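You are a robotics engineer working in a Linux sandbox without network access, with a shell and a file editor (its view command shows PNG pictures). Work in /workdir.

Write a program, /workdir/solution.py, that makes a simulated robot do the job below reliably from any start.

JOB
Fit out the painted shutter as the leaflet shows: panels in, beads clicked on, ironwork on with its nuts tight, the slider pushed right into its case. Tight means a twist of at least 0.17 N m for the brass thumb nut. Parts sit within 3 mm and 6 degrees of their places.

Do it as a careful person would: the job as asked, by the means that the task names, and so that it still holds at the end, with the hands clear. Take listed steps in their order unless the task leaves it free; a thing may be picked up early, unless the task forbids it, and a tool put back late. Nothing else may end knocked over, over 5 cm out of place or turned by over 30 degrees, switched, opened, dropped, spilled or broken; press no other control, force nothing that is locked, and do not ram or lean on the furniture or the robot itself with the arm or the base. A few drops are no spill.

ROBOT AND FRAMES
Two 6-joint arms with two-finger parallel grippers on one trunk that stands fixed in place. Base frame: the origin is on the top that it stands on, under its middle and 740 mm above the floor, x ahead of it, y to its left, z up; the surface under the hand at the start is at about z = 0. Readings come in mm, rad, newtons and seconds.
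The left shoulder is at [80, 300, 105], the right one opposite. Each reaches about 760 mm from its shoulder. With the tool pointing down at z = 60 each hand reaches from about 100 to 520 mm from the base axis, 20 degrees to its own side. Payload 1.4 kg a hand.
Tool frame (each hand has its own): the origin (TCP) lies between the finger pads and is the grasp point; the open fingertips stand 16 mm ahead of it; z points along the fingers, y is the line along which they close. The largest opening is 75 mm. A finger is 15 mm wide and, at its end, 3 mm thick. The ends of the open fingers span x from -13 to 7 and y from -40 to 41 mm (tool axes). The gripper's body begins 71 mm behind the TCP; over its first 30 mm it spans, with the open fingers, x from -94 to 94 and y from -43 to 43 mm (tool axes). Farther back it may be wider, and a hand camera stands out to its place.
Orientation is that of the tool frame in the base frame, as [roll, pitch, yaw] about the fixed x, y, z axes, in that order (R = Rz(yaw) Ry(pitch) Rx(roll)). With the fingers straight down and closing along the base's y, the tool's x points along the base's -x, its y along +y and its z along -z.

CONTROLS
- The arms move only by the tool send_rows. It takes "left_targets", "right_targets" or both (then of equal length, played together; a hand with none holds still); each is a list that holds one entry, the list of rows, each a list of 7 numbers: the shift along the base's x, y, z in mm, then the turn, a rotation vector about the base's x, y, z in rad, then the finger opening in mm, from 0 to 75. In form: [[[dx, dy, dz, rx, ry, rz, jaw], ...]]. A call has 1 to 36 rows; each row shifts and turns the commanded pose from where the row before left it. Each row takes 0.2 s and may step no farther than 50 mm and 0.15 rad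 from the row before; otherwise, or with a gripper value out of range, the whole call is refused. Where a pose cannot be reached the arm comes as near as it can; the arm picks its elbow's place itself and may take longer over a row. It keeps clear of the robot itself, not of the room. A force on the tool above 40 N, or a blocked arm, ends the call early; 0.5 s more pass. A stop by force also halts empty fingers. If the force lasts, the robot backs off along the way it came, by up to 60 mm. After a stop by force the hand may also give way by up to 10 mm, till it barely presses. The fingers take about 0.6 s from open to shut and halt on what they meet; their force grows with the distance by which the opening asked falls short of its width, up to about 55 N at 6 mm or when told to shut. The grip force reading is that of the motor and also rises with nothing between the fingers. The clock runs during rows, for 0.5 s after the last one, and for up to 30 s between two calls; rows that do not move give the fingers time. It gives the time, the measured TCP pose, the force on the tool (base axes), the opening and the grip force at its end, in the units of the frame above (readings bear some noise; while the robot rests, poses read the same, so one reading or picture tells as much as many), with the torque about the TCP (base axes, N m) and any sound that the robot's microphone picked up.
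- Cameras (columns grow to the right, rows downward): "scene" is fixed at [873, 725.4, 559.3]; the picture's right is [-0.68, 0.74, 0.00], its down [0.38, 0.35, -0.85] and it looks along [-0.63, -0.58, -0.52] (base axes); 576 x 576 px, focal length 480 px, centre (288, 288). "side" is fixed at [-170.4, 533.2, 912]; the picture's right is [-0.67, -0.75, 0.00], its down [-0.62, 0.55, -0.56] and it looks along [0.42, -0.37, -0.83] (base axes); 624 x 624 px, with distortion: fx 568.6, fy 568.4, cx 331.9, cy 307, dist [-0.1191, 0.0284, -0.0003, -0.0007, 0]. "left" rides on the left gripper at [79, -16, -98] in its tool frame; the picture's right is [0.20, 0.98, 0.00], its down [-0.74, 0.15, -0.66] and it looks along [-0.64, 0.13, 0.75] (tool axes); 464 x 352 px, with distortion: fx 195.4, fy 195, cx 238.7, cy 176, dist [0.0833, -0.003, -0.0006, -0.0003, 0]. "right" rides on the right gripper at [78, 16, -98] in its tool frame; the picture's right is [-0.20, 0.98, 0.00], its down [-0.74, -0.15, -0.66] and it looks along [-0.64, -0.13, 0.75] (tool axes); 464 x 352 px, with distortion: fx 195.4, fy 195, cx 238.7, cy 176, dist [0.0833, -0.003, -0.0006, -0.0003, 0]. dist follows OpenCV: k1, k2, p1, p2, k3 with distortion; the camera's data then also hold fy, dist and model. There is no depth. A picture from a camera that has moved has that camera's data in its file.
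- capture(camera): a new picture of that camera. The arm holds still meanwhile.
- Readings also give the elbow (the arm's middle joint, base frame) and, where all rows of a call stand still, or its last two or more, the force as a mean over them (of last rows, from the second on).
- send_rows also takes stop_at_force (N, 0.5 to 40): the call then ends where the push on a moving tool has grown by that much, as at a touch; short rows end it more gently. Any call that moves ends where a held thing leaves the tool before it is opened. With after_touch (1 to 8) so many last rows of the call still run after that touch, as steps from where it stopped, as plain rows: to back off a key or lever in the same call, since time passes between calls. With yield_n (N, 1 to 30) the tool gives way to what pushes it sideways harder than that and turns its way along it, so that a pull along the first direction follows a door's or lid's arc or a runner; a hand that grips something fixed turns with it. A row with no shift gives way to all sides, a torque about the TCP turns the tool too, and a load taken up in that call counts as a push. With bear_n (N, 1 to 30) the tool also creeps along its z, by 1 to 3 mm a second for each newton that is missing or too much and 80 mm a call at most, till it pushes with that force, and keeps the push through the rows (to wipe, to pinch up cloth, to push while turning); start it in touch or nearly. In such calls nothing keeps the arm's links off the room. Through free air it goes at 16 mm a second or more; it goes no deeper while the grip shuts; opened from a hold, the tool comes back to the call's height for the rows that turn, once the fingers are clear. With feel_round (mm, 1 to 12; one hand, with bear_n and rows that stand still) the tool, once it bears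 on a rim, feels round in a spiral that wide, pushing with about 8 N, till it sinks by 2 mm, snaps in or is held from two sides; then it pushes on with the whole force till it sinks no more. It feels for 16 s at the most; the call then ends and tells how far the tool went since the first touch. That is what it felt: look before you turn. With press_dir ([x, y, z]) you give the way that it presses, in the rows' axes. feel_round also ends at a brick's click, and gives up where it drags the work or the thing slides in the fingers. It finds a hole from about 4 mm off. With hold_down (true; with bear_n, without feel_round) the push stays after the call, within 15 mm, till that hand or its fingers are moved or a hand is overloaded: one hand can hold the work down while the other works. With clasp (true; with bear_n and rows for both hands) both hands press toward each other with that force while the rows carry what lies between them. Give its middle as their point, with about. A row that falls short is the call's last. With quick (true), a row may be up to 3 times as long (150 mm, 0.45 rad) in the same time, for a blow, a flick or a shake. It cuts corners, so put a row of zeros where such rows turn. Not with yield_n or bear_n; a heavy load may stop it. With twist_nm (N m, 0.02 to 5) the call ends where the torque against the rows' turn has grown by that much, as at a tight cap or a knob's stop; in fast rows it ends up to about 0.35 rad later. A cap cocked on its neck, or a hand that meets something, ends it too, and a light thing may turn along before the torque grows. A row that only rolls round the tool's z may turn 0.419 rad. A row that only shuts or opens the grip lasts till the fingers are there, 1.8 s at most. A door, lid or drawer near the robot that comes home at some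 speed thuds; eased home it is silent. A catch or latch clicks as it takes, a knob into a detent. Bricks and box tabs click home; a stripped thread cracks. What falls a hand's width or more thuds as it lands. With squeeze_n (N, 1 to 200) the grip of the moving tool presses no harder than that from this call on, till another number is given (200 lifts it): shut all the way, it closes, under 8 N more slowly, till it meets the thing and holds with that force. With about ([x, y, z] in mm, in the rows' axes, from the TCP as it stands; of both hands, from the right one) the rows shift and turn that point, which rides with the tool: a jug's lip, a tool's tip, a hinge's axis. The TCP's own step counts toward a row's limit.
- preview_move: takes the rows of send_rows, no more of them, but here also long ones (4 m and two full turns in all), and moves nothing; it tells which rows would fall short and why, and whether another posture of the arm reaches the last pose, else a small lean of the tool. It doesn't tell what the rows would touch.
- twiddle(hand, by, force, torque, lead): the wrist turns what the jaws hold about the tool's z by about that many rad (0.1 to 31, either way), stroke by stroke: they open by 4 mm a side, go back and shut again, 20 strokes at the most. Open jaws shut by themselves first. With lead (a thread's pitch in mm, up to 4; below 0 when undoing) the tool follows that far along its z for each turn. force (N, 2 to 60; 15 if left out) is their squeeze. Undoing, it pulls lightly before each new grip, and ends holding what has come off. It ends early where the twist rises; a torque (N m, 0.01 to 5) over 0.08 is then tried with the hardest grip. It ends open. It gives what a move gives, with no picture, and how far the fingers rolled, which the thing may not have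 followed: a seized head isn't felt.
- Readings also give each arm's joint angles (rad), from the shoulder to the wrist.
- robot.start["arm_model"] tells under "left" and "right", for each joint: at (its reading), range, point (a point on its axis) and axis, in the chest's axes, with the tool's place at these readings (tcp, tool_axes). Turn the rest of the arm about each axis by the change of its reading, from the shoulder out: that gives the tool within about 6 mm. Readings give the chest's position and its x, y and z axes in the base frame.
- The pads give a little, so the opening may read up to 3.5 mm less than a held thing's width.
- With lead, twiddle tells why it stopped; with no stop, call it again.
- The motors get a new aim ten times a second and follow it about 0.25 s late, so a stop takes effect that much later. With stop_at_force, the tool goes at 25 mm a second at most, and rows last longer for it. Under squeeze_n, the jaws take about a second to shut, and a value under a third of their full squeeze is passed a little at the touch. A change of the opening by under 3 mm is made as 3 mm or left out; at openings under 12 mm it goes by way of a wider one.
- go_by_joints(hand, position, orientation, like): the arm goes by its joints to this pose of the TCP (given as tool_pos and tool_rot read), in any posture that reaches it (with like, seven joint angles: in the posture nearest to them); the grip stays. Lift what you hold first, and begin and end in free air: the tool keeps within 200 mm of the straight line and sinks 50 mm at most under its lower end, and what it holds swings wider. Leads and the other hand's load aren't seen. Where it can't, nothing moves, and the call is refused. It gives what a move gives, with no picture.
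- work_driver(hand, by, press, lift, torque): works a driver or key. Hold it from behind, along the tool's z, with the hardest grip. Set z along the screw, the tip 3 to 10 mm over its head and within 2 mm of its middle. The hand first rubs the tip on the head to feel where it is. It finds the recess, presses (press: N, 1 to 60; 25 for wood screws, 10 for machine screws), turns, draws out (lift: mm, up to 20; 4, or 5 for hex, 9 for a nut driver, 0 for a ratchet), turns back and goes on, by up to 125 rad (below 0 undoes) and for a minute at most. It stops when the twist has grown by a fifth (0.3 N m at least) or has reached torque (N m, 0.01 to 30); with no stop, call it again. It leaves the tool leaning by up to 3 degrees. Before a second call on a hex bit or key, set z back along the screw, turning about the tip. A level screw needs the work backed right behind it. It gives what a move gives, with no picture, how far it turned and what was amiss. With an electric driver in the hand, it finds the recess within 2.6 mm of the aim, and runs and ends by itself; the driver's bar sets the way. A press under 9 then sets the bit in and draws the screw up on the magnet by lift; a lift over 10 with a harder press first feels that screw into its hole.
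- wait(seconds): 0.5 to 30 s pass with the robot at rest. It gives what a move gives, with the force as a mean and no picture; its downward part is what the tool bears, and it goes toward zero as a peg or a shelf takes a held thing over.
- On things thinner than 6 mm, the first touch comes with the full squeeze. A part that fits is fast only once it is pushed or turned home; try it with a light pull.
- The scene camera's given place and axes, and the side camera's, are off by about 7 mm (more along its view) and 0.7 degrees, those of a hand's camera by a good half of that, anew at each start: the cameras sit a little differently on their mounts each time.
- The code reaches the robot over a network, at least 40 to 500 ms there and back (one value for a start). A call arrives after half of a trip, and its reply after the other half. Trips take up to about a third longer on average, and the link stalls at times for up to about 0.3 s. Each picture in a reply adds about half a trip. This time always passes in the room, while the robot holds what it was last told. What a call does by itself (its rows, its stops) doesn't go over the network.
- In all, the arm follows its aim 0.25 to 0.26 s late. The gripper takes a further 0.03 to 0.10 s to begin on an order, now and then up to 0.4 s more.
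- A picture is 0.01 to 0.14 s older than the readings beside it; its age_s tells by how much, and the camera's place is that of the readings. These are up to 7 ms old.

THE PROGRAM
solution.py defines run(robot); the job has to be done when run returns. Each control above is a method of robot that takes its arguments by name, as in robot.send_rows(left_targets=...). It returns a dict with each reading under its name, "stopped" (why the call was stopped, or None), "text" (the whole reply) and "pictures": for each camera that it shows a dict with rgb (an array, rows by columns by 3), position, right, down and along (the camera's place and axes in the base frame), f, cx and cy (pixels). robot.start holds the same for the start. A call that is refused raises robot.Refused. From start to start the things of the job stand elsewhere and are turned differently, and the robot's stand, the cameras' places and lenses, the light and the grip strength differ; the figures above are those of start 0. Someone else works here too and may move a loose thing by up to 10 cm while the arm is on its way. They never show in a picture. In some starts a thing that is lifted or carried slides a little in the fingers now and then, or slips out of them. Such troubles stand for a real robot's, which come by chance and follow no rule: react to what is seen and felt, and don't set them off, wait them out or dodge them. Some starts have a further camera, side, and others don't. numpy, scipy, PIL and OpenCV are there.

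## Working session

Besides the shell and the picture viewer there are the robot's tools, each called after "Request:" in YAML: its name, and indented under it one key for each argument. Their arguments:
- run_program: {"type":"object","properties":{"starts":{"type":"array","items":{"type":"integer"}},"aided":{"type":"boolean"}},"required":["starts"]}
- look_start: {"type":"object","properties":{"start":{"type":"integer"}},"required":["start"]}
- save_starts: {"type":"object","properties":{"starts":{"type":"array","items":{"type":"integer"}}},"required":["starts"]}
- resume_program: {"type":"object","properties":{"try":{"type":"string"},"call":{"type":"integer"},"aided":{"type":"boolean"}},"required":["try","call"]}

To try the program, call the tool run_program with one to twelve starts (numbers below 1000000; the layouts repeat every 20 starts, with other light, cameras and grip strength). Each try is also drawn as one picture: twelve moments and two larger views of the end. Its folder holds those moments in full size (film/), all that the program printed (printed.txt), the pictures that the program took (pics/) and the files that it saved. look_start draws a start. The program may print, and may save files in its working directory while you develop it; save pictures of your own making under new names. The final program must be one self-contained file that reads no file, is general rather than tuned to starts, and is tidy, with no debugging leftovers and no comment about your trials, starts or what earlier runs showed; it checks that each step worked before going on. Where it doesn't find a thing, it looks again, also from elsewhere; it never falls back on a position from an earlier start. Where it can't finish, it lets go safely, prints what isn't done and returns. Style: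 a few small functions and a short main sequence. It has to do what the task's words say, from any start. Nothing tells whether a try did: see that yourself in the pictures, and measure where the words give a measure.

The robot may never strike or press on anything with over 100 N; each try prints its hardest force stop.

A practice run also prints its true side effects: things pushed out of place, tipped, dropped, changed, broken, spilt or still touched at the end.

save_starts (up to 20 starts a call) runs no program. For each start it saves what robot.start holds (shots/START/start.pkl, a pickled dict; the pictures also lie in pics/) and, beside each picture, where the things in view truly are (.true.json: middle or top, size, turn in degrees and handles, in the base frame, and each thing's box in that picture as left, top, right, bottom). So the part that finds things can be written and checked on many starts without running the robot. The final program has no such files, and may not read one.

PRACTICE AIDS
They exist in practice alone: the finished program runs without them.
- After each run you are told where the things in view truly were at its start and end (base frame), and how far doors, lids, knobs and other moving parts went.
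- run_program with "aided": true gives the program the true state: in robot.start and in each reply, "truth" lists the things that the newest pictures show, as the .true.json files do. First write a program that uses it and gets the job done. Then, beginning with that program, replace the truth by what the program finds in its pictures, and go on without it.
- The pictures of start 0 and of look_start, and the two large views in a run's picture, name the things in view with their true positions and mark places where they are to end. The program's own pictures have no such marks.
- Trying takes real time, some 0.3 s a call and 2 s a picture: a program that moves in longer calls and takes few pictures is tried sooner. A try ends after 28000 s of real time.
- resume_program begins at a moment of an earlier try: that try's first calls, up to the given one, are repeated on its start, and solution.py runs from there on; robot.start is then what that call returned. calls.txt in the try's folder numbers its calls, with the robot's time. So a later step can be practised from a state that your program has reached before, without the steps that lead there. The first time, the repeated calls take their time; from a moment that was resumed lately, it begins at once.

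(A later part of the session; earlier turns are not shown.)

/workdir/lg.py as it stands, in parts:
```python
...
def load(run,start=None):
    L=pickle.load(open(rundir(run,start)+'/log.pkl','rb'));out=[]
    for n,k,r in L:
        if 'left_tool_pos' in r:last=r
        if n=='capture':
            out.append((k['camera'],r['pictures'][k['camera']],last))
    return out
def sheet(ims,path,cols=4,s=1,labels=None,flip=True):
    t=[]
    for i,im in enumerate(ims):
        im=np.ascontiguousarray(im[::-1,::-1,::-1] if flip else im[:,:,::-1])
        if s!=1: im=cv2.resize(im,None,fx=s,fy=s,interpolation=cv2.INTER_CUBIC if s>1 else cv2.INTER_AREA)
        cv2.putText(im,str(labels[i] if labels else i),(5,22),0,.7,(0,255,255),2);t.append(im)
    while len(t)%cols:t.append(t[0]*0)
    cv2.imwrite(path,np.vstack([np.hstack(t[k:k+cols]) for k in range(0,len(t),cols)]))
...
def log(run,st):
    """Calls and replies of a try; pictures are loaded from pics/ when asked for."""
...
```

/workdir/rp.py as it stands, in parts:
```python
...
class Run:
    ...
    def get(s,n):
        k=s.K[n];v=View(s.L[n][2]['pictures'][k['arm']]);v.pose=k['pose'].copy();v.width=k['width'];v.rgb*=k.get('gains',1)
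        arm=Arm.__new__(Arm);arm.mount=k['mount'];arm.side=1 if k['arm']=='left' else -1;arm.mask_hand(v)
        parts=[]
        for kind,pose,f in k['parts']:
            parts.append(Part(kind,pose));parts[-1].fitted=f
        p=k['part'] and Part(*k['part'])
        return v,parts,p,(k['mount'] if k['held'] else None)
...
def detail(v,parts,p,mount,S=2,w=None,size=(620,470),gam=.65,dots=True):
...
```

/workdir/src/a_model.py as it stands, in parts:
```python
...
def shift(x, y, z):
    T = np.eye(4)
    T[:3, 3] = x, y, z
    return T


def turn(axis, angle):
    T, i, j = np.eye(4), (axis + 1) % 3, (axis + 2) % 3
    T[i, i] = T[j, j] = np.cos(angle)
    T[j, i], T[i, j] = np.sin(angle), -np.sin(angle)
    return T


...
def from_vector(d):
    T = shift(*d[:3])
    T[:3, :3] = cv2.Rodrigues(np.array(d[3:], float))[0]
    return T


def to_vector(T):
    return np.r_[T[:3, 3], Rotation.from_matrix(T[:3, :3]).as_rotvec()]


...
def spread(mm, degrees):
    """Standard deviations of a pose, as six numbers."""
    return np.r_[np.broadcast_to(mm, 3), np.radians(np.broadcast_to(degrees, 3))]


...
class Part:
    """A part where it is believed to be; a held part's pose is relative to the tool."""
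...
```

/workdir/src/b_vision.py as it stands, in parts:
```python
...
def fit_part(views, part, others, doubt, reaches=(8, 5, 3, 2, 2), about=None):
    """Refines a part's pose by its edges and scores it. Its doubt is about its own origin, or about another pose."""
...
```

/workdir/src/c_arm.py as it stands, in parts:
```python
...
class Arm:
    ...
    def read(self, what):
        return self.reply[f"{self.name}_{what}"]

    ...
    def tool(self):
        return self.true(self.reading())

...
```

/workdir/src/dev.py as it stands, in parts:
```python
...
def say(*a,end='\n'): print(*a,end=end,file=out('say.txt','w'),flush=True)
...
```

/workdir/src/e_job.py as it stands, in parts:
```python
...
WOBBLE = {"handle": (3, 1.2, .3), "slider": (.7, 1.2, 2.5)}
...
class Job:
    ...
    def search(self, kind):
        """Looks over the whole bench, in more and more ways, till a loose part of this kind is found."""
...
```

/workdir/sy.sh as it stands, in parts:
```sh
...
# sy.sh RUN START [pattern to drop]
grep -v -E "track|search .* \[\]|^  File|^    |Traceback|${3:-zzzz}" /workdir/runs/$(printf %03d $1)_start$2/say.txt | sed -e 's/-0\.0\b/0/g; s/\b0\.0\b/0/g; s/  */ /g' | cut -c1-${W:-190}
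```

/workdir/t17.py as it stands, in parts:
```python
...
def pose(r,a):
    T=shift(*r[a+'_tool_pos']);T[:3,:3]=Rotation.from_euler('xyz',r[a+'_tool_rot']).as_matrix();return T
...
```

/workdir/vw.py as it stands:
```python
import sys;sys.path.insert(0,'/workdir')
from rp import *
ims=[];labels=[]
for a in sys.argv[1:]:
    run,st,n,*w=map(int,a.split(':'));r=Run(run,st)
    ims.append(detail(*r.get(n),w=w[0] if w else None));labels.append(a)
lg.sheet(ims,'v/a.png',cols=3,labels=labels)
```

```bash
cd /workdir && python - <<'E'
import glob,re
for d in sorted(glob.glob('runs/0*_start*')):
    try:t=open(d+'/say.txt').read()
    except: continue
    out=[]
    for blk in re.split(r'\n(?=[a-z][a-z ]+ \d+ (?:left|right))',t):
        if blk.startswith('nut'):
            z=[m.split()[2] for m in re.findall(r'in\? (?:\d+ )?\(([^)]*)\)',blk)]
            if z:out.append('/'.join(z)+('' if 'True' in blk else '!')+('S' if 'SLID' in blk else ''))
    if out:print(d[5:],' '.join(out))
E
python vw.py 10:15:1630:110 10:15:1632:110 10:0:874:110 10:0:872:110 10:0:774:110 10:15:1492:110; sed -n 262,272p runs/010_start15/say.txt | cut -c1-200; sed -n 210,215p runs/010_start0/say.txt | cut -c1-200
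```

```text
007_start0 5.7
007_start1 9.6/9.7/9.9/10.5/9.1/4.8
007_start15 -2.7
007_start3 4.3
007_start7 5.8!
008_start0 6.5! 10.6/13.4/12.1/9.3/11.6/10.4/10.5/11.9/11.5!S 9.4/11.0/10.1/10.7/13.4/12.0!S 7.2! 8.7/11.7/10.7/10.0/12.2/11.3!S 8.2/8.9/8.5/8.0/10.8/9.8/10.0/11.9/10.6!S 8.8/10.5/9.7/7.1!S 9.6/11.0/9.9/9.2/10.1/9.1!S
008_start1 5.5 4.8! -1.0/1.9! 12.4/19.4/15.3/6.8!S 25.8/25.9/26.0/23.5/23.7/23.5/4.9/4.9/4.6!S
008_start16 7.8/8.6/7.8/7.6/8.0/7.0!
008_start17 5.9
008_start18 4.8S 5.2!S
008_start5 5.8! 13.2/16.5/15.2!S 14.3/16.5/15.4!S 11.2/13.1/12.4!S 14.9/17.6/16.6/10.7!S 15.2/17.1/16.2/14.8/17.3/16.3/12.2/14.6/13.5!S
010_start0 5.1 5.2 6.5 5.1!
010_start1 5.7 10.3/10.6/10.6/5.7 6.2 5.8 6.8
010_start10 6.7 5.7 5.6 6.6 6.9
010_start11 6.6 5.5! 11.5/15.9/16.7/16.0/19.8/19.3/10.7/10.9/11.4/16.1/19.5/17.8!S 11.3/11.5/11.2/9.7/10.6/9.4/16.2/16.5/15.6/13.5/14.5/13.4/19.9/21.5/20.5/3.9/4.0/3.6!S 16.2/16.3/17.0/14.1/12.3/10.6/21.3/18.1/18.5/17.8/18.3/17.5/17.5/18.1/17.1/23.4/23.9/24.1!S 16.1/16.9/16.0/15.7/16.7/15.6/15.4/16.4/15.3/14.8/15.8/14.4/14.4/15.1/14.6/14.8/15.8/15.0! -0.1/-0.1/-0.3/-1.2/-1.6/-1.7/12.9/13.8/0.8/10.8/11.0/11.1/10.0/10.0/9.4!
010_start15 5.3 4.9 6.1 4.9 6.8!S
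010_start16 5.6 5.6 5.6 10.4/10.7/10.7/5.9 11.3/5.3
010_start17 9.9/10.1/9.6/6.3 6.5 7.3/5.4 6.0 6.2
010_start18 10.4/5.0 4.1S 7.9/8.2/7.7/3.8 5.7!
010_start19 6.4 8.6/9.1/7.9/8.0/8.7/7.6/7.9/8.1/7.5/8.7/8.9/7.9/8.3/8.5/7.6/4.1 6.4 6.0
010_start2 6.1 5.8 6.8 9.2/9.9/9.3/5.2 7.1
010_start3 6.4 9.0/9.6/8.6/9.2/4.6 6.5 9.8/10.4/8.9/5.4 6.2
010_start5 5.7 6.0 6.3 6.7 6.9
  at grip (-0.0 -0.2 1.0 0.0 -0.1 -0.2) width 22.4 (-0.1 -0.5 0.7 0.1 -0.1 -0.2)
    track 0.50 (0.2 0.3 0.1 -0.1 0.5 0.0) 0.63 (-1.7 0.1 2.7 -0.0 2.9 0.0)
    track 0.48 (0.1 0.3 0.1 0.0 0.3 0.0) 0.64 (-1.5 0.1 3.9 -0.0 -1.7 0.0)
  SLID (-1.5 0.1 3.9 -0.0 -1.7 0.0) 0.48 0.64
    track 0.63 (-0.0 -0.0 -0.0 -0.0 0.1 0.0) 0.63 (0.5 0.0 -0.8 -0.1 0.1 -0.0)
  hover 1633 (-0.2 0.3 12.7 0.3 0.2 0.1)
  in? 1636 (0.5 -1.3 6.8 -0.7 -0.3 -0.1) F[-2.   0.7 11.1] w22.4 
  stroke 34 1 
  stop 1 0.01 (-0.7 -0.5 -0.5 0.3 -0.2 -0.3) F[1.4 1.4 0.7] w0.0  
  stop 2 -0.01 (-0.9 -0.5 0.8 0.5 -0.5 -0.1) F[0.1 0.5 1.5] w0.0  
  stop 3 0.02 (-0.3 -0.0 1.2 0.6 -0.2 -0.4) F[0.8 0.5 0. ] w0.0  strokes 3 False {''}
  at grip (0.6 0.3 -0.0 -0.5 0.2 -0.1) width 22.6 (1.0 -0.3 0.1 -0.3 -0.1 0.1)
    track 0.42 (0.5 -0.0 -0.0 -0.0 0.6 -0.0) 0.51 (1.6 0.0 -1.9 -0.0 2.6 -0.0)
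    track 0.38 (0.6 -0.0 -0.0 -0.0 0.6 -0.0) 0.49 (1.5 0.0 -1.5 0.0 3.0 0.0)
    track 0.43 (0.6 0.0 -0.0 -0.1 0.7 -0.0) 0.54 (1.5 0.0 -1.6 -0.0 2.7 -0.0)
  hover 875 (-0.4 0.2 12.5 0.1 -0.1 0.1)
  in? 878 (-0.2 -1.0 5.1 -0.3 -0.1 -0.0) F[-1.4  0.2 10. ] w22.6 Traceback (most recent call last):
  File "/workdir/vw.py", line 6, in <module>
    ims.append(detail(*r.get(n),w=w[0] if w else None));labels.append(a)
                       ~~~~~^^^
  File "/workdir/rp.py", line 6, in get
    k=s.K[n];v=View(s.L[n][2]['pictures'][k['arm']]);v.pose=k['pose'].copy();v.width=k['width'];v.rgb*=k.get('gains',1)
      ~~~^^^
KeyError: 872
```

View /workdir/v/a.png

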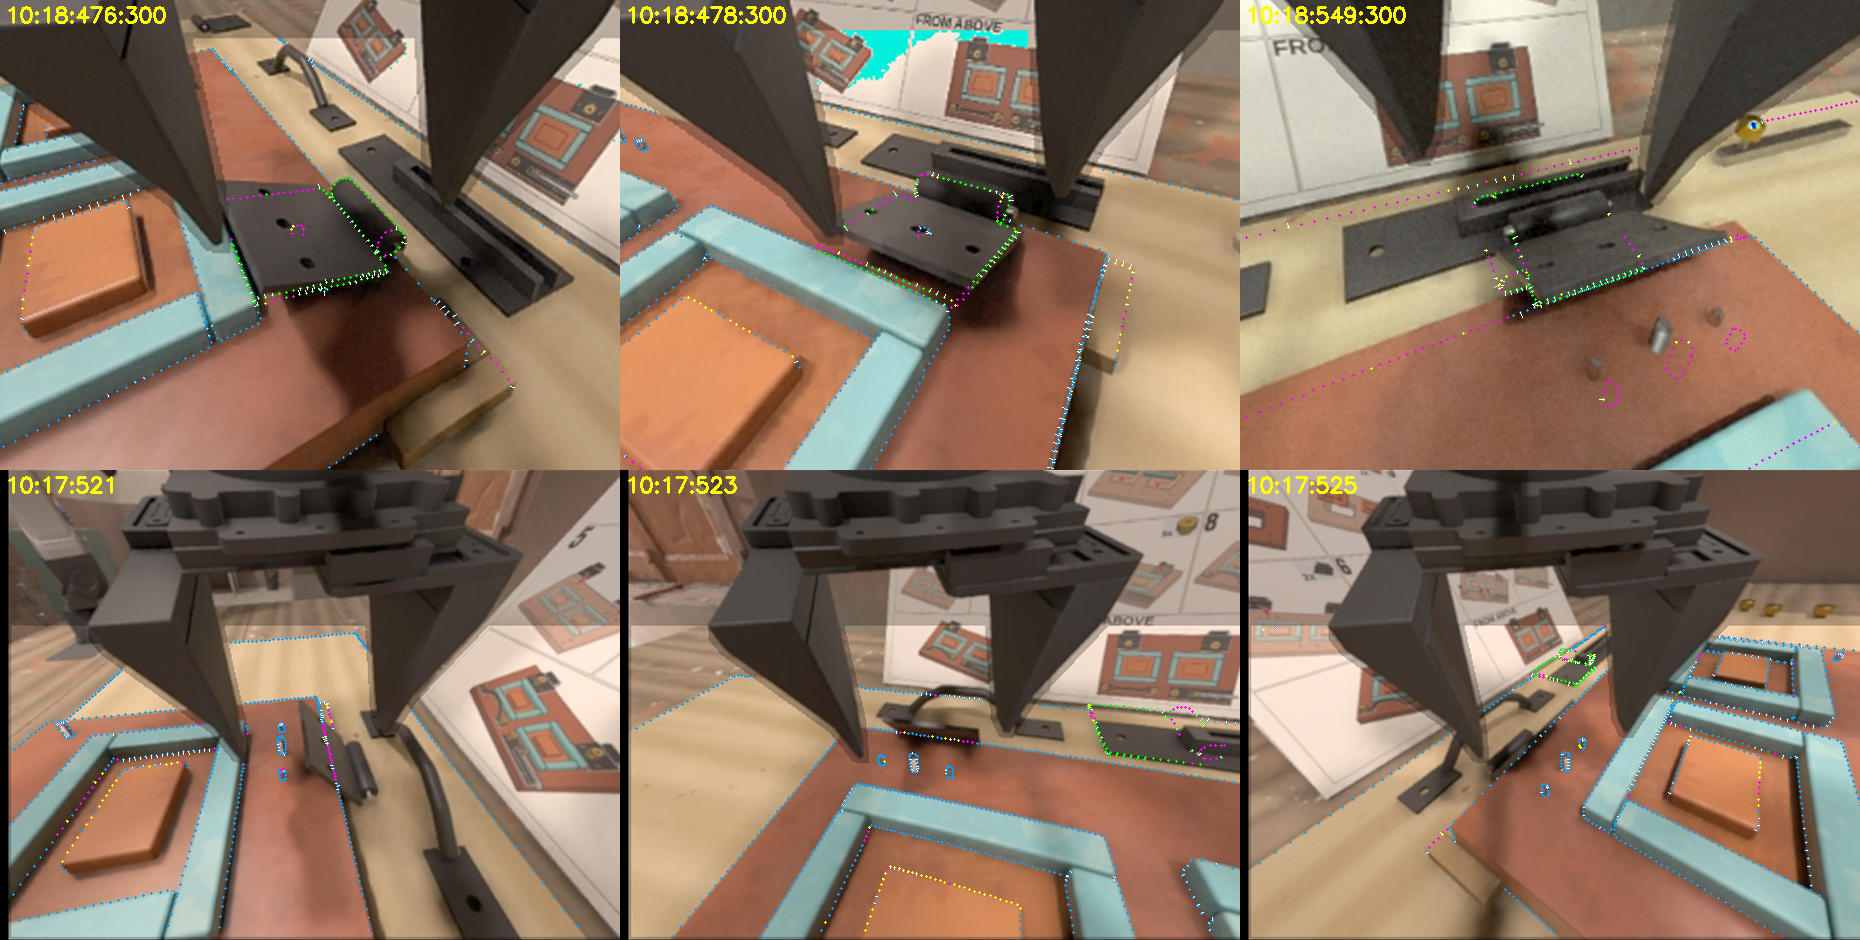

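```bash
cd /workdir && python rp.py 10 15 | tr ' ' '\n' | grep -E "^(14[89]|16[0-4])[0-9]" | tr '\n' ' '; echo; python rp.py 10 0 | tr ' ' '\n' | grep -E "^(7[67]|8[5-8])[0-9]:" | tr '\n' ' '; echo; grep -h -B3 -A4 "in?.* 10\.[0-9] " runs/010_start1/say.txt runs/010_start16/say.txt | grep -A12 "w22" | cut -c1-260 | head -30
```

```text
1486:nuH0.76 1488:nuH0.74 1492:nuH0.74 1613:nu0.83 1616:nu0.79 1618:nu0.69 1628:nuH0.50 1630:nuH0.64 1632:nuH0.63 
765:nuH0.69 767:nuH0.72 771:nuH0.71 857:nu0.68 860:nu0.70 862:nu0.49 868:nuH0.42 870:nuH0.38 874:nuH0.43 
  in? 842 (-1.4 -1.4 10.3 -0.8 0.0 -0.0) F[-0.9  0.7  9.9] w22.8 
  in? 843 (-1.9 -1.7 10.6 -0.6 -1.2 -0.6) F[1.1 1.8 8.7] w22.8 went since the first touch: [0.0, -0.4, 0.0]
  in? 845 (-1.0 -2.3 10.6 -1.6 -0.8 0.2) F[-2.5  0.4  7.8] w22.8 
    track 0.65 (-0.1 0.1 0.1 -0.1 0.2 0.0) 0.74 (-1.2 0.1 2.6 -0.1 -1.7 0.0)
    track 0.65 (-0.1 0.1 0.1 -0.1 0.2 0.0) 0.74 (-1.3 0.1 2.5 -0.1 -1.3 -0.0)
    track 0.66 (-0.1 0.2 0.1 -0.1 0.0 0.0) 0.73 (-1.1 0.2 2.5 -0.1 -2.4 0.0)
  hover 859 (-0.1 -1.8 12.4 -0.2 -0.2 0.1)
--
    track 0.71 (-0.2 0.2 0.0 -0.0 -0.4 -0.0) 0.71 (-0.5 0.2 0.6 -0.0 -1.2 -0.0)
    track 0.63 (-0.3 0.2 0.0 -0.1 -0.6 -0.0) 0.65 (-0.9 0.1 1.3 -0.1 -1.8 -0.0)
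  hover 982 (-0.3 -0.4 12.3 -0.1 0.0 -0.3)
  in? 985 (-1.0 -2.9 10.4 -0.6 -0.2 0.2) F[-0.1  0.1  7.7] w22.7 
  in? 986 (-2.2 -1.2 10.7 0.0 -0.8 -0.0) F[0.6 0.1 4.6] w22.5 went since the first touch: [0.1, -0.5, -0.1]
  in? 988 (-1.2 -2.8 10.7 -0.7 -1.1 0.1) F[-0.6  1.8 10.1] w22.5 
    track 0.64 (-0.2 0.2 0.0 -0.0 -0.8 -0.0) 0.66 (-1.1 0.1 1.7 -0.1 -2.0 -0.0)
    track 0.65 (-0.3 0.2 -0.0 -0.0 -0.6 -0.0) 0.68 (-0.6 0.2 0.7 -0.0 -1.3 0.0)
    track 0.67 (-0.3 0.2 0.1 -0.1 -0.4 -0.0) 0.74 (-0.6 0.2 0.9 -0.0 -1.7 -0.0)
  hover 999 (0.0 0.4 12.7 -0.1 -0.0 0.1)
```

```bash
cd /workdir && python vw.py 10:15:1628:80 10:15:1632:80 10:15:1492:80 10:0:874:80 10:0:771:80 10:0:862:80; python - <<'E'
import lg
for st,n in((1,843),(16,986)):
    print([l for l in lg.log(10,st)[n][2]['text'].split('\n') if 'touch' in l or 'feel' in l or 'felt' in l], lg.log(10,st)[n][2]['time_s']-lg.log(10,st)[n-1][2]['time_s'])
E
```

```text
['the right tool went since the first touch: [0.0, -0.4, 0.0]'] 16.90000000000009
['the right tool went since the first touch: [0.1, -0.5, -0.1]'] 16.799999999999955
```

View /workdir/v/a.png

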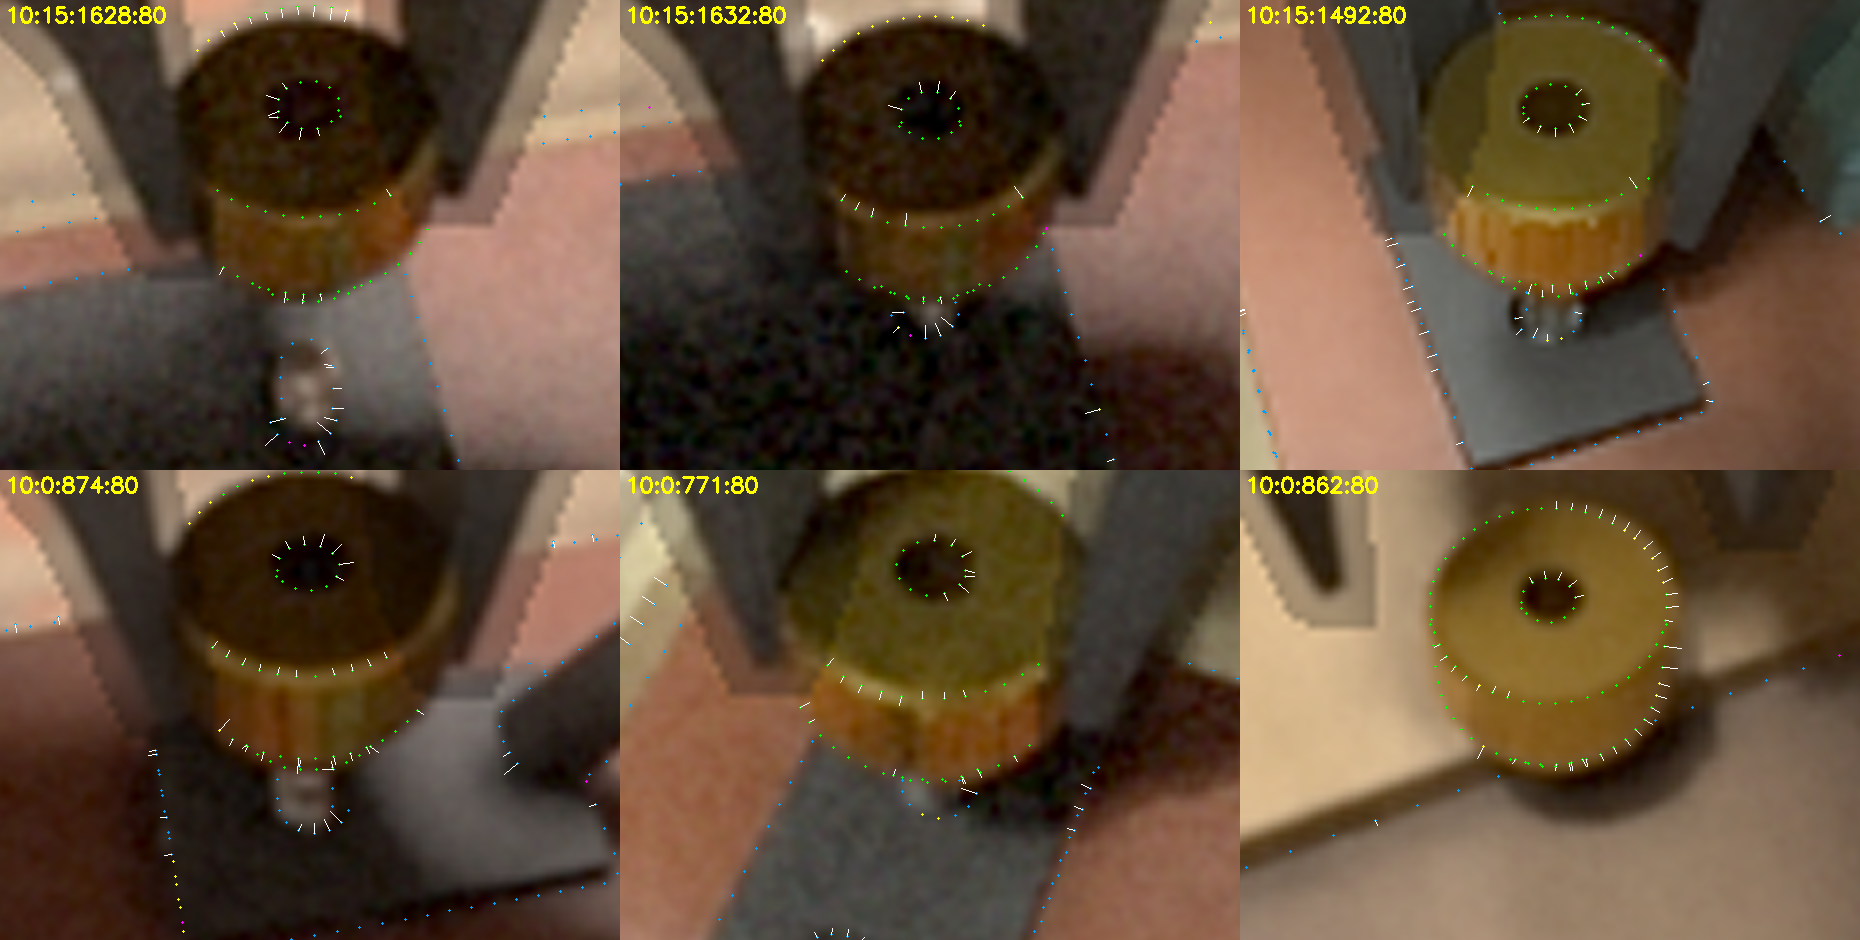

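```bash
cd /workdir && python - <<'E'
import glob,re
for d in sorted(glob.glob('runs/0[01][0-9]_start*')):
    if int(d[5:8])<9:continue
    try:t=open(d+'/say.txt').read()
    except: continue
    for blk in re.split(r'\n(?=[a-z][a-z ]+ \d+ (?:left|right))',t):
        if 'SLID' in blk:
            pre=blk.split('SLID')[0]
            if 'in?' in pre:continue
            print(d[5:],' '.join(blk.split()[:5]),'|',re.findall(r'SLID ([^\n]*)',blk)[0],'| in',[m.split()[2] for m in re.findall(r'in\? (?:\d+ )?\(([^)]*)\)',blk)][:6],'OK' if 'result' in blk and 'TROUBLE' not in blk else '')
E
grep -il "slid" runs/010_start*/*.txt | head -3; ls runs/010_start0; grep -ih "slid\|slip" runs/010_start*/printed.txt | head
```

```text
010_start0 long bead 158 right tilt | (-1.4 0.4 -0.4 0.3 0.5 -0.1) 0.24 0.71 | in ['-0.9'] OK
010_start0 handle 436 left tilt 5 | (1.4 -0.3 -1.1 -0.1 1.6 -0.2) 0.37 0.58 | in ['0.5'] OK
010_start1 panel 61 left tilt 15 | (1.5 -0.5 2.4 0.4 -2.7 0.0) 0.16 0.76 | in ['0.7'] OK
010_start1 long bead 180 right tilt | (-0.4 -0.0 2.0 0.3 -2.5 -0.8) 0.45 0.64 | in ['-1.9'] OK
010_start1 case 503 right tilt 20 | (5.9 0.5 -0.1 -0.3 -2.0 0.2) 0.48 0.69 | in ['11.1', '11.0', '10.7', '10.8', '10.6', '10.9'] OK
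010_start10 case 432 right tilt 5 | (-1.0 0.4 -0.8 -0.6 -0.3 0.2) 0.57 0.72 | in ['0.7'] OK
010_start11 case 398 left tilt 5 | (-2.0 -0.4 -0.3 0.1 0.6 0.1) 0.48 0.64 | in ['-0.7'] OK
010_start11 nut 674 right tilt 4 | (-3.2 0.1 5.2 -0.0 -1.8 0.0) 0.60 0.77 | in ['11.5', '15.9', '16.7', '16.0', '19.8', '19.3'] 
010_start15 long bead 92 left tilt | (-2.0 -0.5 -1.5 0.4 -0.0 -0.3) 0.34 0.68 | in ['-1.1'] OK
010_start15 nut 1613 right tilt 0 | (-1.5 0.1 3.9 -0.0 -1.7 0.0) 0.48 0.64 | in ['6.8'] 
010_start16 long bead 159 right tilt | (-1.8 0.2 1.1 0.3 3.3 0.6) 0.18 0.64 | in ['-2.9'] OK
010_start16 case 458 right tilt 15 | (8.7 0.4 -4.5 -0.5 -2.2 0.1) 0.23 0.60 | in ['12.4', '12.4', '12.1', '12.2', '12.6', '12.4'] OK
010_start17 long bead 138 right tilt | (0.3 0.4 -0.6 0.4 -1.2 0.1) 0.43 0.68 | in ['0.4'] OK
010_start17 long bead 223 right tilt | (-2.0 0.3 1.5 -0.5 -0.3 0.2) 0.22 0.67 | in ['-0.7'] OK
010_start17 short bead 254 right tilt | (-0.3 0.2 -2.3 -0.2 0.7 0.3) 0.62 0.79 | in ['-1.0'] OK
010_start17 nut 848 right tilt 45 | (-3.2 0.0 4.8 -0.1 7.8 0.1) 0.47 0.77 | in [] 
010_start17 slider 1695 right tilt 20 | (-3.9 -0.3 4.8 0.4 -0.0 -2.5) 0.40 0.58 | in ['21.6', '13.6', '0.7', '0.8', '0.3', '-1.5'] 
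010_start18 panel 34 left tilt 0 | (-0.5 -0.7 -1.8 1.2 0.6 0.3) 0.48 0.76 | in ['0.8'] OK
010_start18 panel 66 left tilt 0 | (-1.6 -0.3 -0.2 0.5 -0.1 0.0) 0.30 0.72 | in ['-0.2'] OK
010_start18 long bead 194 right tilt | (-1.8 0.3 0.8 0.1 -0.4 -0.3) 0.39 0.76 | in ['-1.4'] OK
010_start18 hinge 389 left tilt 20 | (-3.5 -0.3 2.4 -2.7 0.0 1.4) 0.26 0.53 | in ['8.9', '7.4', '5.5', '4.9', '5.0', '3.5'] 
010_start18 hinge 480 left tilt 20 | (-0.3 -0.3 1.3 -2.0 1.7 1.2) 0.39 0.62 | in ['11.7', '10.1', '9.8', '5.9'] 
010_start18 nut 1197 left tilt 0 | (5.6 -0.2 0.1 -0.0 -1.1 -0.1) 0.12 0.78 | in ['4.1'] OK
010_start19 short bead 227 right tilt | (-3.8 0.5 5.7 -0.2 0.3 1.1) 0.45 0.69 | in [] 
010_start19 case 464 right tilt 15 | (11.5 0.4 -5.2 -0.4 -2.7 0.2) 0.17 0.59 | in ['12.8', '12.8', '12.4', '12.9', '12.8', '12.4'] OK
010_start19 handle 533 left tilt 0 | (0.7 -0.2 4.0 -0.0 -1.3 -0.1) 0.40 0.62 | in ['-0.1'] OK
010_start2 long bead 128 right tilt | (-1.7 0.3 0.6 -0.3 -0.2 0.0) 0.22 0.63 | in ['-0.5'] OK
010_start2 short bead 256 right tilt | (-0.0 0.3 -1.6 -0.4 -0.7 0.5) 0.61 0.77 | in ['-0.3'] OK
010_start3 long bead 125 left tilt | (-1.9 -0.4 0.6 0.7 -0.5 0.0) 0.40 0.67 | in ['0.8'] OK
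010_start3 short bead 341 left tilt | (-2.8 -0.5 0.2 -0.2 -2.0 0.1) 0.38 0.80 | in [] 
010_start3 hinge 432 left tilt 15 | (-1.8 -0.1 0.2 0.0 -0.1 -0.0) 0.42 0.68 | in ['-0.3'] OK
010_start3 case 460 right tilt 20 | (-0.9 0.5 0.6 -0.2 -0.2 0.4) 0.41 0.72 | in ['-0.9'] OK
010_start5 long bead 160 right tilt | (-1.1 0.4 -1.7 -1.1 0.4 0.1) 0.50 0.75 | in ['-0.3'] OK
010_start5 hinge 389 right tilt 35 | (-1.8 0.3 0.2 -0.2 -0.1 -0.0) 0.23 0.76 | in ['0.2'] OK
010_start5 nut 1018 right tilt 45 | (-4.7 0.0 5.1 -0.0 2.3 -0.0) 0.51 0.84 | in [] 
runs/010_start0/say.txt
runs/010_start1/say.txt
runs/010_start10/say.txt
calls.txt
film
film.png
log.stream
looks.pkl
pics
printed.txt
say.txt
snaps.pkl
solution.py
```

```bash
cd /workdir && for s in 16 19; do awk '/^case/{p=1} /^handle/{p=0} p' runs/010_start$s/say.txt | sed -e 's/-0\.0\b/0/g; s/\b0\.0\b/0/g; s/  */ /g; s/F\[.*//' | cut -c1-130 | grep -v "in? " | head -26; done
```

```text
case 458 right tilt 15 cost 0.2 (185.0 -103.9 8.9 0 0 -90.0) -> (-93.0 -114.0 36.7 0 0 -90.0)
 confirm 461 0.89 (0.1 0.3 -0.3 0 -0.1 0) 0.00
 confirm 463 0.67 (-0.1 0 -0.2 -0.1 -0.1 0.1) 0.00
 at grip (-0.3 0.2 -0.5 0 -0.1 -0.1) width 17.3 (-0.4 0.3 -0.1 -0.1 -0.1 -0.1)
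 track 0.23 (-0.4 0.5 -0.6 -0.2 -0.5 0) 0.60 (8.7 0.4 -4.5 -0.5 -2.2 0.1)
 SLID (8.7 0.4 -4.5 -0.5 -2.2 0.1) 0.23 0.60
 track 0.65 (0 0.1 -0.2 0.1 -0.1 -0.1) 0.65 (2.1 0.1 -1.1 0.2 -0.6 -0.1)
 track 0.65 (-0.7 0.1 -0.2 0.4 0.1 -0.1) 0.69 (6.7 0.1 -3.4 0.6 -1.5 0)
 hover 481 (-0.5 1.0 14.9 0.3 0.2 0)
 track 0.39 (2.0 0.1 0.5 -0.2 -2.6 0.1) 0.67 (-0.8 0.1 -0.1 -0.1 -4.4 0)
 SLID (-0.8 0.1 -0.1 -0.1 -4.4 0) 0.39 0.67
 track 0.72 (-0.3 0 0 0.2 0.1 0) 0.74 (-2.9 0 0.9 0.2 0.7 0)
 track 0.64 (0 0 0 0.1 0 0) 0.69 (-3.5 0 1.2 0 0.8 0)
 hover 500 (0.4 -1.2 14.6 -0.2 -0.1 -0.1)
 track 0.18 (-0.2 0 0.6 -0.1 -3.4 0.1) 0.68 (-0.9 0.1 0.2 0 -4.6 0)
 SLID (-0.9 0.1 0.2 0 -4.6 0) 0.18 0.68
 track 0.66 (-0.3 0 -0.1 0.2 0.1 0.1) 0.70 (-3.3 -0.1 0.7 0.1 0.8 0.1)
 track 0.63 (-0.2 -0.1 0.1 -0.1 -0.1 0.1) 0.67 (-8.5 0 2.8 -0.1 1.7 0)
 hover 517 (1.9 -0.1 15.1 0.1 0 0)
 track 0.16 (1.1 0 0.6 -0.2 -4.2 0.1) 0.76 (-7.8 0 2.1 -0.2 -4.0 0)
 SLID (-7.8 0 2.1 -0.2 -4.0 0) 0.16 0.76
 track 0.74 (-0.1 0 0 0.1 0 0) 0.75 (-0.1 0 0.1 0.1 0 0)
 track 0.71 (-0.1 0 0 0 0.1 0) 0.71 (-0.1 0 0 0 0.1 0)
 hover 536 (-2.0 -0.3 15.1 -0.1 0.1 -0.2)
 result 546 0.74 1.00 (-0.2 0.3 0 0 0 0)
case 444 right tilt 30 cost 1.0 (185.4 -104.0 9.0 0 0 -90.0) -> (-93.0 -114.0 36.7 0 0 -90.0)
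 confirm 447 0.75 (-0.2 0.2 -0.3 0 -0.1 0.1) 0.16
 confirm 449 0.72 (0.3 -0.1 -0.2 -0.1 0.1 -0.1) 0.00
 at grip (0.4 0.2 -0.7 0 -0.2 0) width 17.3 (-0.3 0 -0.4 -0.3 0.1 0.2)
 TROUBLE 457 it slipped out of the fingers 
 locate 0.81 464 case 3 0.81 0.81 0.24 0.08 (164.8 -136.2 8.7 0.1 0.2 -92.3)
case 464 right tilt 15 cost 2.7 (164.8 -136.2 8.7 0.1 0.2 -92.3) -> (-93.0 -114.0 36.7 0 0 -90.0)
 confirm 466 0.81 (0.1 -0.2 -0.1 0 -0.1 -0.1) 0.00
 confirm 468 0.69 (-0.1 -0.5 0 0 -0.1 -0.1) 0.00
 at grip (-0.8 -0.4 -0.7 0.1 -0.2 -0.1) width 17.3 (-0.9 0.5 -0.9 -0.1 -0.1 -0.1)
 track 0.17 (-0.5 0.5 -0.3 -0.4 -0.3 0.1) 0.59 (11.5 0.4 -5.2 -0.4 -2.7 0.2)
 SLID (11.5 0.4 -5.2 -0.4 -2.7 0.2) 0.17 0.59
 track 0.65 (-0.4 0.1 -0.3 0.4 0.1 0) 0.68 (1.6 0.1 -1.3 0.4 -0.4 0)
 track 0.56 (0 0.1 -0.1 0.1 -1.4 -0.1) 0.60 (0.2 0.1 -0.4 0.1 -1.6 -0.1)
 hover 489 (-0.4 -0.3 15.2 0.2 -0.1 0)
 track 0.25 (0.9 0.2 0.4 0.2 -2.8 0) 0.62 (-1.8 0.1 0.1 -0.2 -6.6 0)
 SLID (-1.8 0.1 0.1 -0.2 -6.6 0) 0.25 0.62
 track 0.64 (-0.1 0 -0.1 0.2 0 0.1) 0.69 (6.1 0 -2.0 0.3 -1.6 0)
 track 0.60 (-0.2 0 0.1 0.1 -1.0 -0.1) 0.60 (5.0 0 -1.2 0.2 -2.5 -0.1)
 hover 508 (-1.1 0.4 15.0 0.1 0.1 -0.1)
 track 0.24 (1.3 0 0.6 0 -3.1 0.1) 0.70 (-10.6 0 2.9 -0.2 -2.9 0)
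 SLID (-10.6 0 2.9 -0.2 -2.9 0) 0.24 0.70
 track 0.65 (-0.1 0 0 -0.1 0 0) 0.69 (-0.4 0 0.4 0 -0.1 0)
 track 0.71 (0 0 0 -0.1 0 0) 0.72 (-0.1 0 0 -0.1 0 0)
 hover 524 (2.0 -0.4 15.7 0 -0.1 0.1)
 result 533 0.55 1.00 (0.9 0.3 0.1 0 -0.1 0.1)
```

```bash
cd /workdir && cat > t35.py <<'E'
from rp import *
import re
from multiprocessing import Pool
def work(st):
    r=Run(10,st);t=open(r.d+'/say.txt').read().split('\n')
    held=[n for n,k in r.K.items() if k['held']];i=0;res=[];taken=None
    for j,l in enumerate(t):
        if 'at grip' in l: taken=None;fresh=True;cnt=0
        if 'in?' in l or 'set down' in l: fresh=False
        if l.strip().startswith('track'):
            n=held[i];i+=1
            if not fresh:continue
            k=r.K[n]
            if taken is None:
                taken=k['before']
                if 'SLID' in t[j+1]:
                    v=np.array(re.search(r'\(([^)]*)\)',t[j+1]).group(1).split(),float)/(1,1,1,57.3,57.3,57.3);taken=inv(from_vector(v))@taken
            view,parts,p,mount=r.get(n);tool=view.pose@inv(mount);roll,pitch,yaw=WOBBLE.get(p.kind,(.7,1.2,.7))
            def fitted(slide,doubt,reaches):
                return fit_part([view],Part(p.kind,tool@slide@taken),parts,doubt,reaches,tool@shift(0,0,9))
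            fits=[fitted(np.eye(4),spread((1.2,.3,.4),(roll,pitch,yaw)),(5,3,2,2)),fitted(np.eye(4),spread((1.2,.3,1.2),(roll,4,yaw)),(8,6,4,3,2,2))]
            fits+=[fitted(shift(x,0,z)@turn(1,a),spread((4,.3,3),(roll,6,yaw)),(10,7,5,3,2,2)) for x,z,a in ((0,0,0),(0,5,0),(8,0,0),(-8,0,0),(0,2,.2),(0,2,-.2))]
            res.append((st,n,cnt,p.kind,[(f.score,to_vector(inv(tool)@f.pose@inv(taken))) for f in fits]));cnt+=1
    return res
if __name__=='__main__':
    with Pool(2) as P:res=sum(P.map(work,[0,1,2,3,5,10,15,16,17,18,19],1),[])
    pickle.dump(res,open('tmp/track10.pkl','wb'))
E
time python t35.py; cat > t36.py <<'E'
import pickle,numpy as np
from numpy.linalg import norm
np.set_printoptions(precision=1,suppress=True)
res=pickle.load(open('tmp/track10.pkl','rb'))
f=lambda s,v:'%.2f(%.1f %.1f %.0f°)'%(s,v[0],v[2],v[4]*57.3)
for st,n,c,kind,fits in res:
    m=[s-.025*norm(v[:3])-.5*norm(v[3:])-.04*(i>0) for i,(s,v) in enumerate(fits)];b=int(np.argmax(m));o=max(fits[2:],key=lambda x:x[0])
    if norm(fits[b][1][:3])>2.6 or (o[0]>fits[0][0]+.15 and norm(o[1][:3])>3.5):print(st,n,c,kind,f(*fits[0]),f(*fits[1]),'old',f(*o),'new',b,f(*fits[b]))
print(len(res))
E
python t36.py
```

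```text
multiprocessing.pool.RemoteTraceback: 
"""
Traceback (most recent call last):
  File "/workdir/t35.py", line 18, in work
    view,parts,p,mount=r.get(n);tool=view.pose@inv(mount);roll,pitch,yaw=WOBBLE.get(p.kind,(.7,1.2,.7))
                                                                         ^^^^^^
NameError: name 'WOBBLE' is not defined
"""

The above exception was the direct cause of the following exception:

Traceback (most recent call last):
  File "/workdir/t35.py", line 26, in <module>
    with Pool(2) as P:res=sum(P.map(work,[0,1,2,3,5,10,15,16,17,18,19],1),[])
                              ~~~~~^^^^^^^^^^^^^^^^^^^^^^^^^^^^^^^^^^^^^^
NameError: name 'WOBBLE' is not defined

real	0m1.934s
user	0m2.620s
sys	0m0.317s
Traceback (most recent call last):
  File "/workdir/t36.py", line 4, in <module>
    res=pickle.load(open('tmp/track10.pkl','rb'))
                    ~~~~^^^^^^^^^^^^^^^^^^^^^^^^
FileNotFoundError: [Errno 2] No such file or directory: 'tmp/track10.pkl'
```

```bash
cd /workdir && cat off.py | head -30
```

```text
import sys,pickle,time,types
sys.path.insert(0,'/workdir')
import lg,lay
src=''.join(open(f'/workdir/src/{n}.py').read() for n in ('a_model','b_vision','c_arm','d_plan'))
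exec(compile(src,'src','exec'))
np.set_printoptions(precision=1,suppress=True,linewidth=170)
def say(*a,end='\n'):print(*a,end=end)
class Fake:
    def __init__(s,start): s.start=start
    def capture(s,camera): return {'pictures':{camera:s.pic}}
def survey(run,start):
    L=pickle.load(open(lg.rundir(run,start)+'/log.pkl','rb'));R=Fake(L[0][2])
    arms={n:Arm(R,n,set()) for n in('left','right')};views={'left':[],'right':[],'scene':[]}
    for n,k,r in L:
        if 'left_tool_pos' in r:last=r
        if n=='capture':
            c=k['camera'];R.pic=r['pictures'][c]
            if c in arms: arms[c].reply=last;views[c].append(arms[c].capture())
            else: views[c].append(View(R.pic))
    return R,arms,views
def frame_truth(i):
    lb=[t['centre'] for t in lay.truth(i%20) if t['name'].startswith('long')]
    return min(c[0] for c in lb)+25,lb[0][1]+305
def overlay(view,parts=(),s=2,held=None,mount=None,shutter=True):
    im=cv2.resize((255*(view.rgb/255)**.75).astype(np.uint8),None,fx=s,fy=s,interpolation=cv2.INTER_CUBIC)
    back=inv(view.pose);scene=[(SHUTTER,back)]+[(p.shape,back@p.pose) for p in parts]
    if held is not None: scene.append((held.shape,inv(mount)@held.pose))
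    for k,(sh,po) in enumerate(scene):
        if k==0 and not shutter: continue
        pts=outline(view,sh,po,scene,False)[0]
```

```bash
cd /workdir && sed -i "s/'c_arm','d_plan'))/'c_arm','d_plan','e_job'))/" off.py && cat >> off.py <<'E'
def mm(T): return '('+' '.join('%.1f'%v for v in to_vector(T)*(1,1,1,57.3,57.3,57.3))+')'
E
export OMP_NUM_THREADS=1 OPENBLAS_NUM_THREADS=1; time python t35.py; python t36.py
```

```text
0 457 2 handle 0.41(0.8 -0.0 0°) 0.56(2.0 -0.7 0°) old 0.63(2.7 0.2 -1°) new 3 0.63(2.7 0.2 -1°)
1 72 0 panel 0.15(0.9 0.7 -1°) 0.75(1.5 2.2 -3°) old 0.76(1.5 2.4 -3°) new 3 0.76(1.5 2.4 -3°)
1 518 0 case 0.48(0.1 0.7 -0°) 0.65(0.1 2.7 -1°) old 0.69(5.9 -0.1 -2°) new 1 0.65(0.1 2.7 -1°)
1 520 1 case 0.48(0.1 0.6 0°) 0.44(0.7 2.3 -1°) old 0.66(5.9 -0.2 -2°) new 3 0.65(0.8 2.4 -1°)
3 365 0 short bead 0.34(-1.6 -0.0 -0°) 0.79(-1.9 -0.6 -3°) old 0.80(-2.8 0.2 -2°) new 7 0.80(-2.8 0.2 -2°)
5 182 2 long bead 0.39(-1.2 -0.1 1°) 0.48(-1.1 -1.5 0°) old 0.69(-0.9 -3.5 -3°) new 7 0.69(-0.9 -3.5 -3°)
5 408 1 hinge 0.28(1.3 -0.6 1°) 0.41(0.4 -2.0 -1°) old 0.57(-4.6 3.2 1°) new 5 0.57(-4.6 3.2 1°)
5 413 2 hinge 0.30(1.3 -0.6 1°) 0.36(0.4 -2.1 -1°) old 0.58(-4.7 3.2 1°) new 5 0.58(-4.7 3.2 1°)
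5 1035 0 nut 0.49(-1.3 0.1 0°) 0.56(-1.9 -0.0 4°) old 0.82(-4.7 5.0 2°) new 7 0.82(-4.7 5.0 2°)
15 1630 1 nut 0.48(0.1 0.1 0°) 0.54(-0.3 0.6 2°) old 0.64(-1.5 3.9 -2°) new 3 0.64(-1.5 3.9 -2°)
16 174 1 long bead 0.21(-0.1 -0.1 -0°) 0.24(1.3 -0.8 -1°) old 0.55(-5.5 1.1 1°) new 6 0.52(-1.8 1.6 4°)
16 176 2 long bead 0.20(-0.2 -0.1 -0°) 0.24(-0.1 -0.7 -0°) old 0.59(-5.5 1.0 1°) new 6 0.56(-1.8 1.2 3°)
16 470 0 case 0.23(-0.5 -0.6 -1°) 0.23(-0.8 -0.8 -0°) old 0.61(8.6 -4.5 -2°) new 4 0.61(8.6 -4.5 -2°)
16 472 1 case 0.21(-0.3 -0.7 -1°) 0.19(-0.8 -0.8 -0°) old 0.64(10.5 -5.3 -3°) new 4 0.64(10.5 -5.3 -3°)
16 477 2 case 0.21(-0.3 -0.7 -1°) 0.26(-1.4 -0.7 -0°) old 0.65(7.8 -4.7 -2°) new 4 0.65(7.8 -4.7 -2°)
17 860 0 nut 0.47(-0.3 -0.0 -0°) 0.41(-0.3 0.1 0°) old 0.74(-3.2 4.7 8°) new 6 0.74(-3.2 4.7 8°)
17 1710 0 slider 0.40(-0.3 0.0 -0°) 0.54(-0.2 0.7 -5°) old 0.58(-3.9 4.8 -0°) new 1 0.54(-0.2 0.7 -5°)
18 404 0 hinge 0.25(-0.2 -0.1 1°) 0.53(-3.0 1.8 0°) old 0.56(-3.6 2.4 0°) new 2 0.56(-3.6 2.4 0°)
18 1216 0 nut 0.11(-0.1 -0.0 -0°) 0.44(0.5 2.1 11°) old 0.78(5.6 0.1 -1°) new 3 0.77(4.3 1.5 1°)
18 1218 1 nut 0.12(-0.2 0.0 -0°) 0.46(0.4 2.5 12°) old 0.79(5.1 0.7 -0°) new 4 0.79(5.1 0.7 -0°)
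18 1223 2 nut 0.23(-0.6 -0.0 -0°) 0.27(-0.1 1.3 12°) old 0.78(5.2 0.8 -1°) new 4 0.78(5.2 0.8 -1°)
19 241 0 short bead 0.46(-1.3 0.2 1°) 0.65(-1.6 1.2 2°) old 0.70(-3.8 5.6 0°) new 1 0.65(-1.6 1.2 2°)
19 480 0 case 0.17(-0.5 -0.3 -0°) 0.27(-1.4 -0.1 -0°) old 0.60(11.5 -5.2 -3°) new 3 0.30(-1.5 -0.0 -0°)
19 482 1 case 0.14(-0.5 -0.3 -0°) 0.25(-1.4 -0.2 -0°) old 0.66(7.6 -4.3 -2°) new 4 0.66(7.6 -4.3 -2°)
19 486 2 case 0.18(-0.6 -0.2 -2°) 0.36(-1.7 0.1 -1°) old 0.65(8.2 -3.9 -4°) new 3 0.62(-2.0 0.4 -1°)
19 547 0 handle 0.40(1.3 0.3 -1°) 0.55(0.9 2.3 -1°) old 0.62(0.6 4.1 -1°) new 2 0.61(0.5 3.4 -1°)
19 549 1 handle 0.39(0.9 0.3 -0°) 0.56(0.7 2.4 -1°) old 0.62(0.4 3.3 -1°) new 2 0.62(0.4 3.3 -1°)
19 553 2 handle 0.53(1.0 0.4 -1°) 0.56(1.1 2.3 -2°) old 0.63(1.1 3.1 -2°) new 2 0.63(1.1 3.1 -2°)
740
real	2m31.950s
user	4m34.839s
sys	0m0.754s
```

```bash
cd /workdir && cat > t37.py <<'E'
from rp import *
import re
def taken_at(r,n0):
    t=open(r.d+'/say.txt').read().split('\n');held=[n for n,k in r.K.items() if k['held']];i=0
    for j,l in enumerate(t):
        if 'at grip' in l: taken=None
        if l.strip().startswith('track'):
            n=held[i];i+=1
            if taken is None:
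                taken=r.K[n]['before']
                if 'SLID' in t[j+1]:
                    v=np.array(re.search(r'\(([^)]*)\)',t[j+1]).group(1).split(),float)/(1,1,1,57.3,57.3,57.3);taken=inv(from_vector(v))@taken
            if n==n0:return taken
if __name__=='__main__':
  ims=[]
  for a in sys.argv[1:]:
    run,st,n,w=map(int,a.split(':'));r=Run(run,st);v,parts,p,m=r.get(n);p.pose=taken_at(r,n);ims.append(detail(v,parts,p,m,w=w))
  lg.sheet(ims,'v/a.png',cols=3,labels=sys.argv[1:])
E
python t37.py 10:16:470:330 10:19:480:330 10:5:408:200 10:16:174:300 10:5:1035:90 10:18:1216:90
```

```text
(no output)
```

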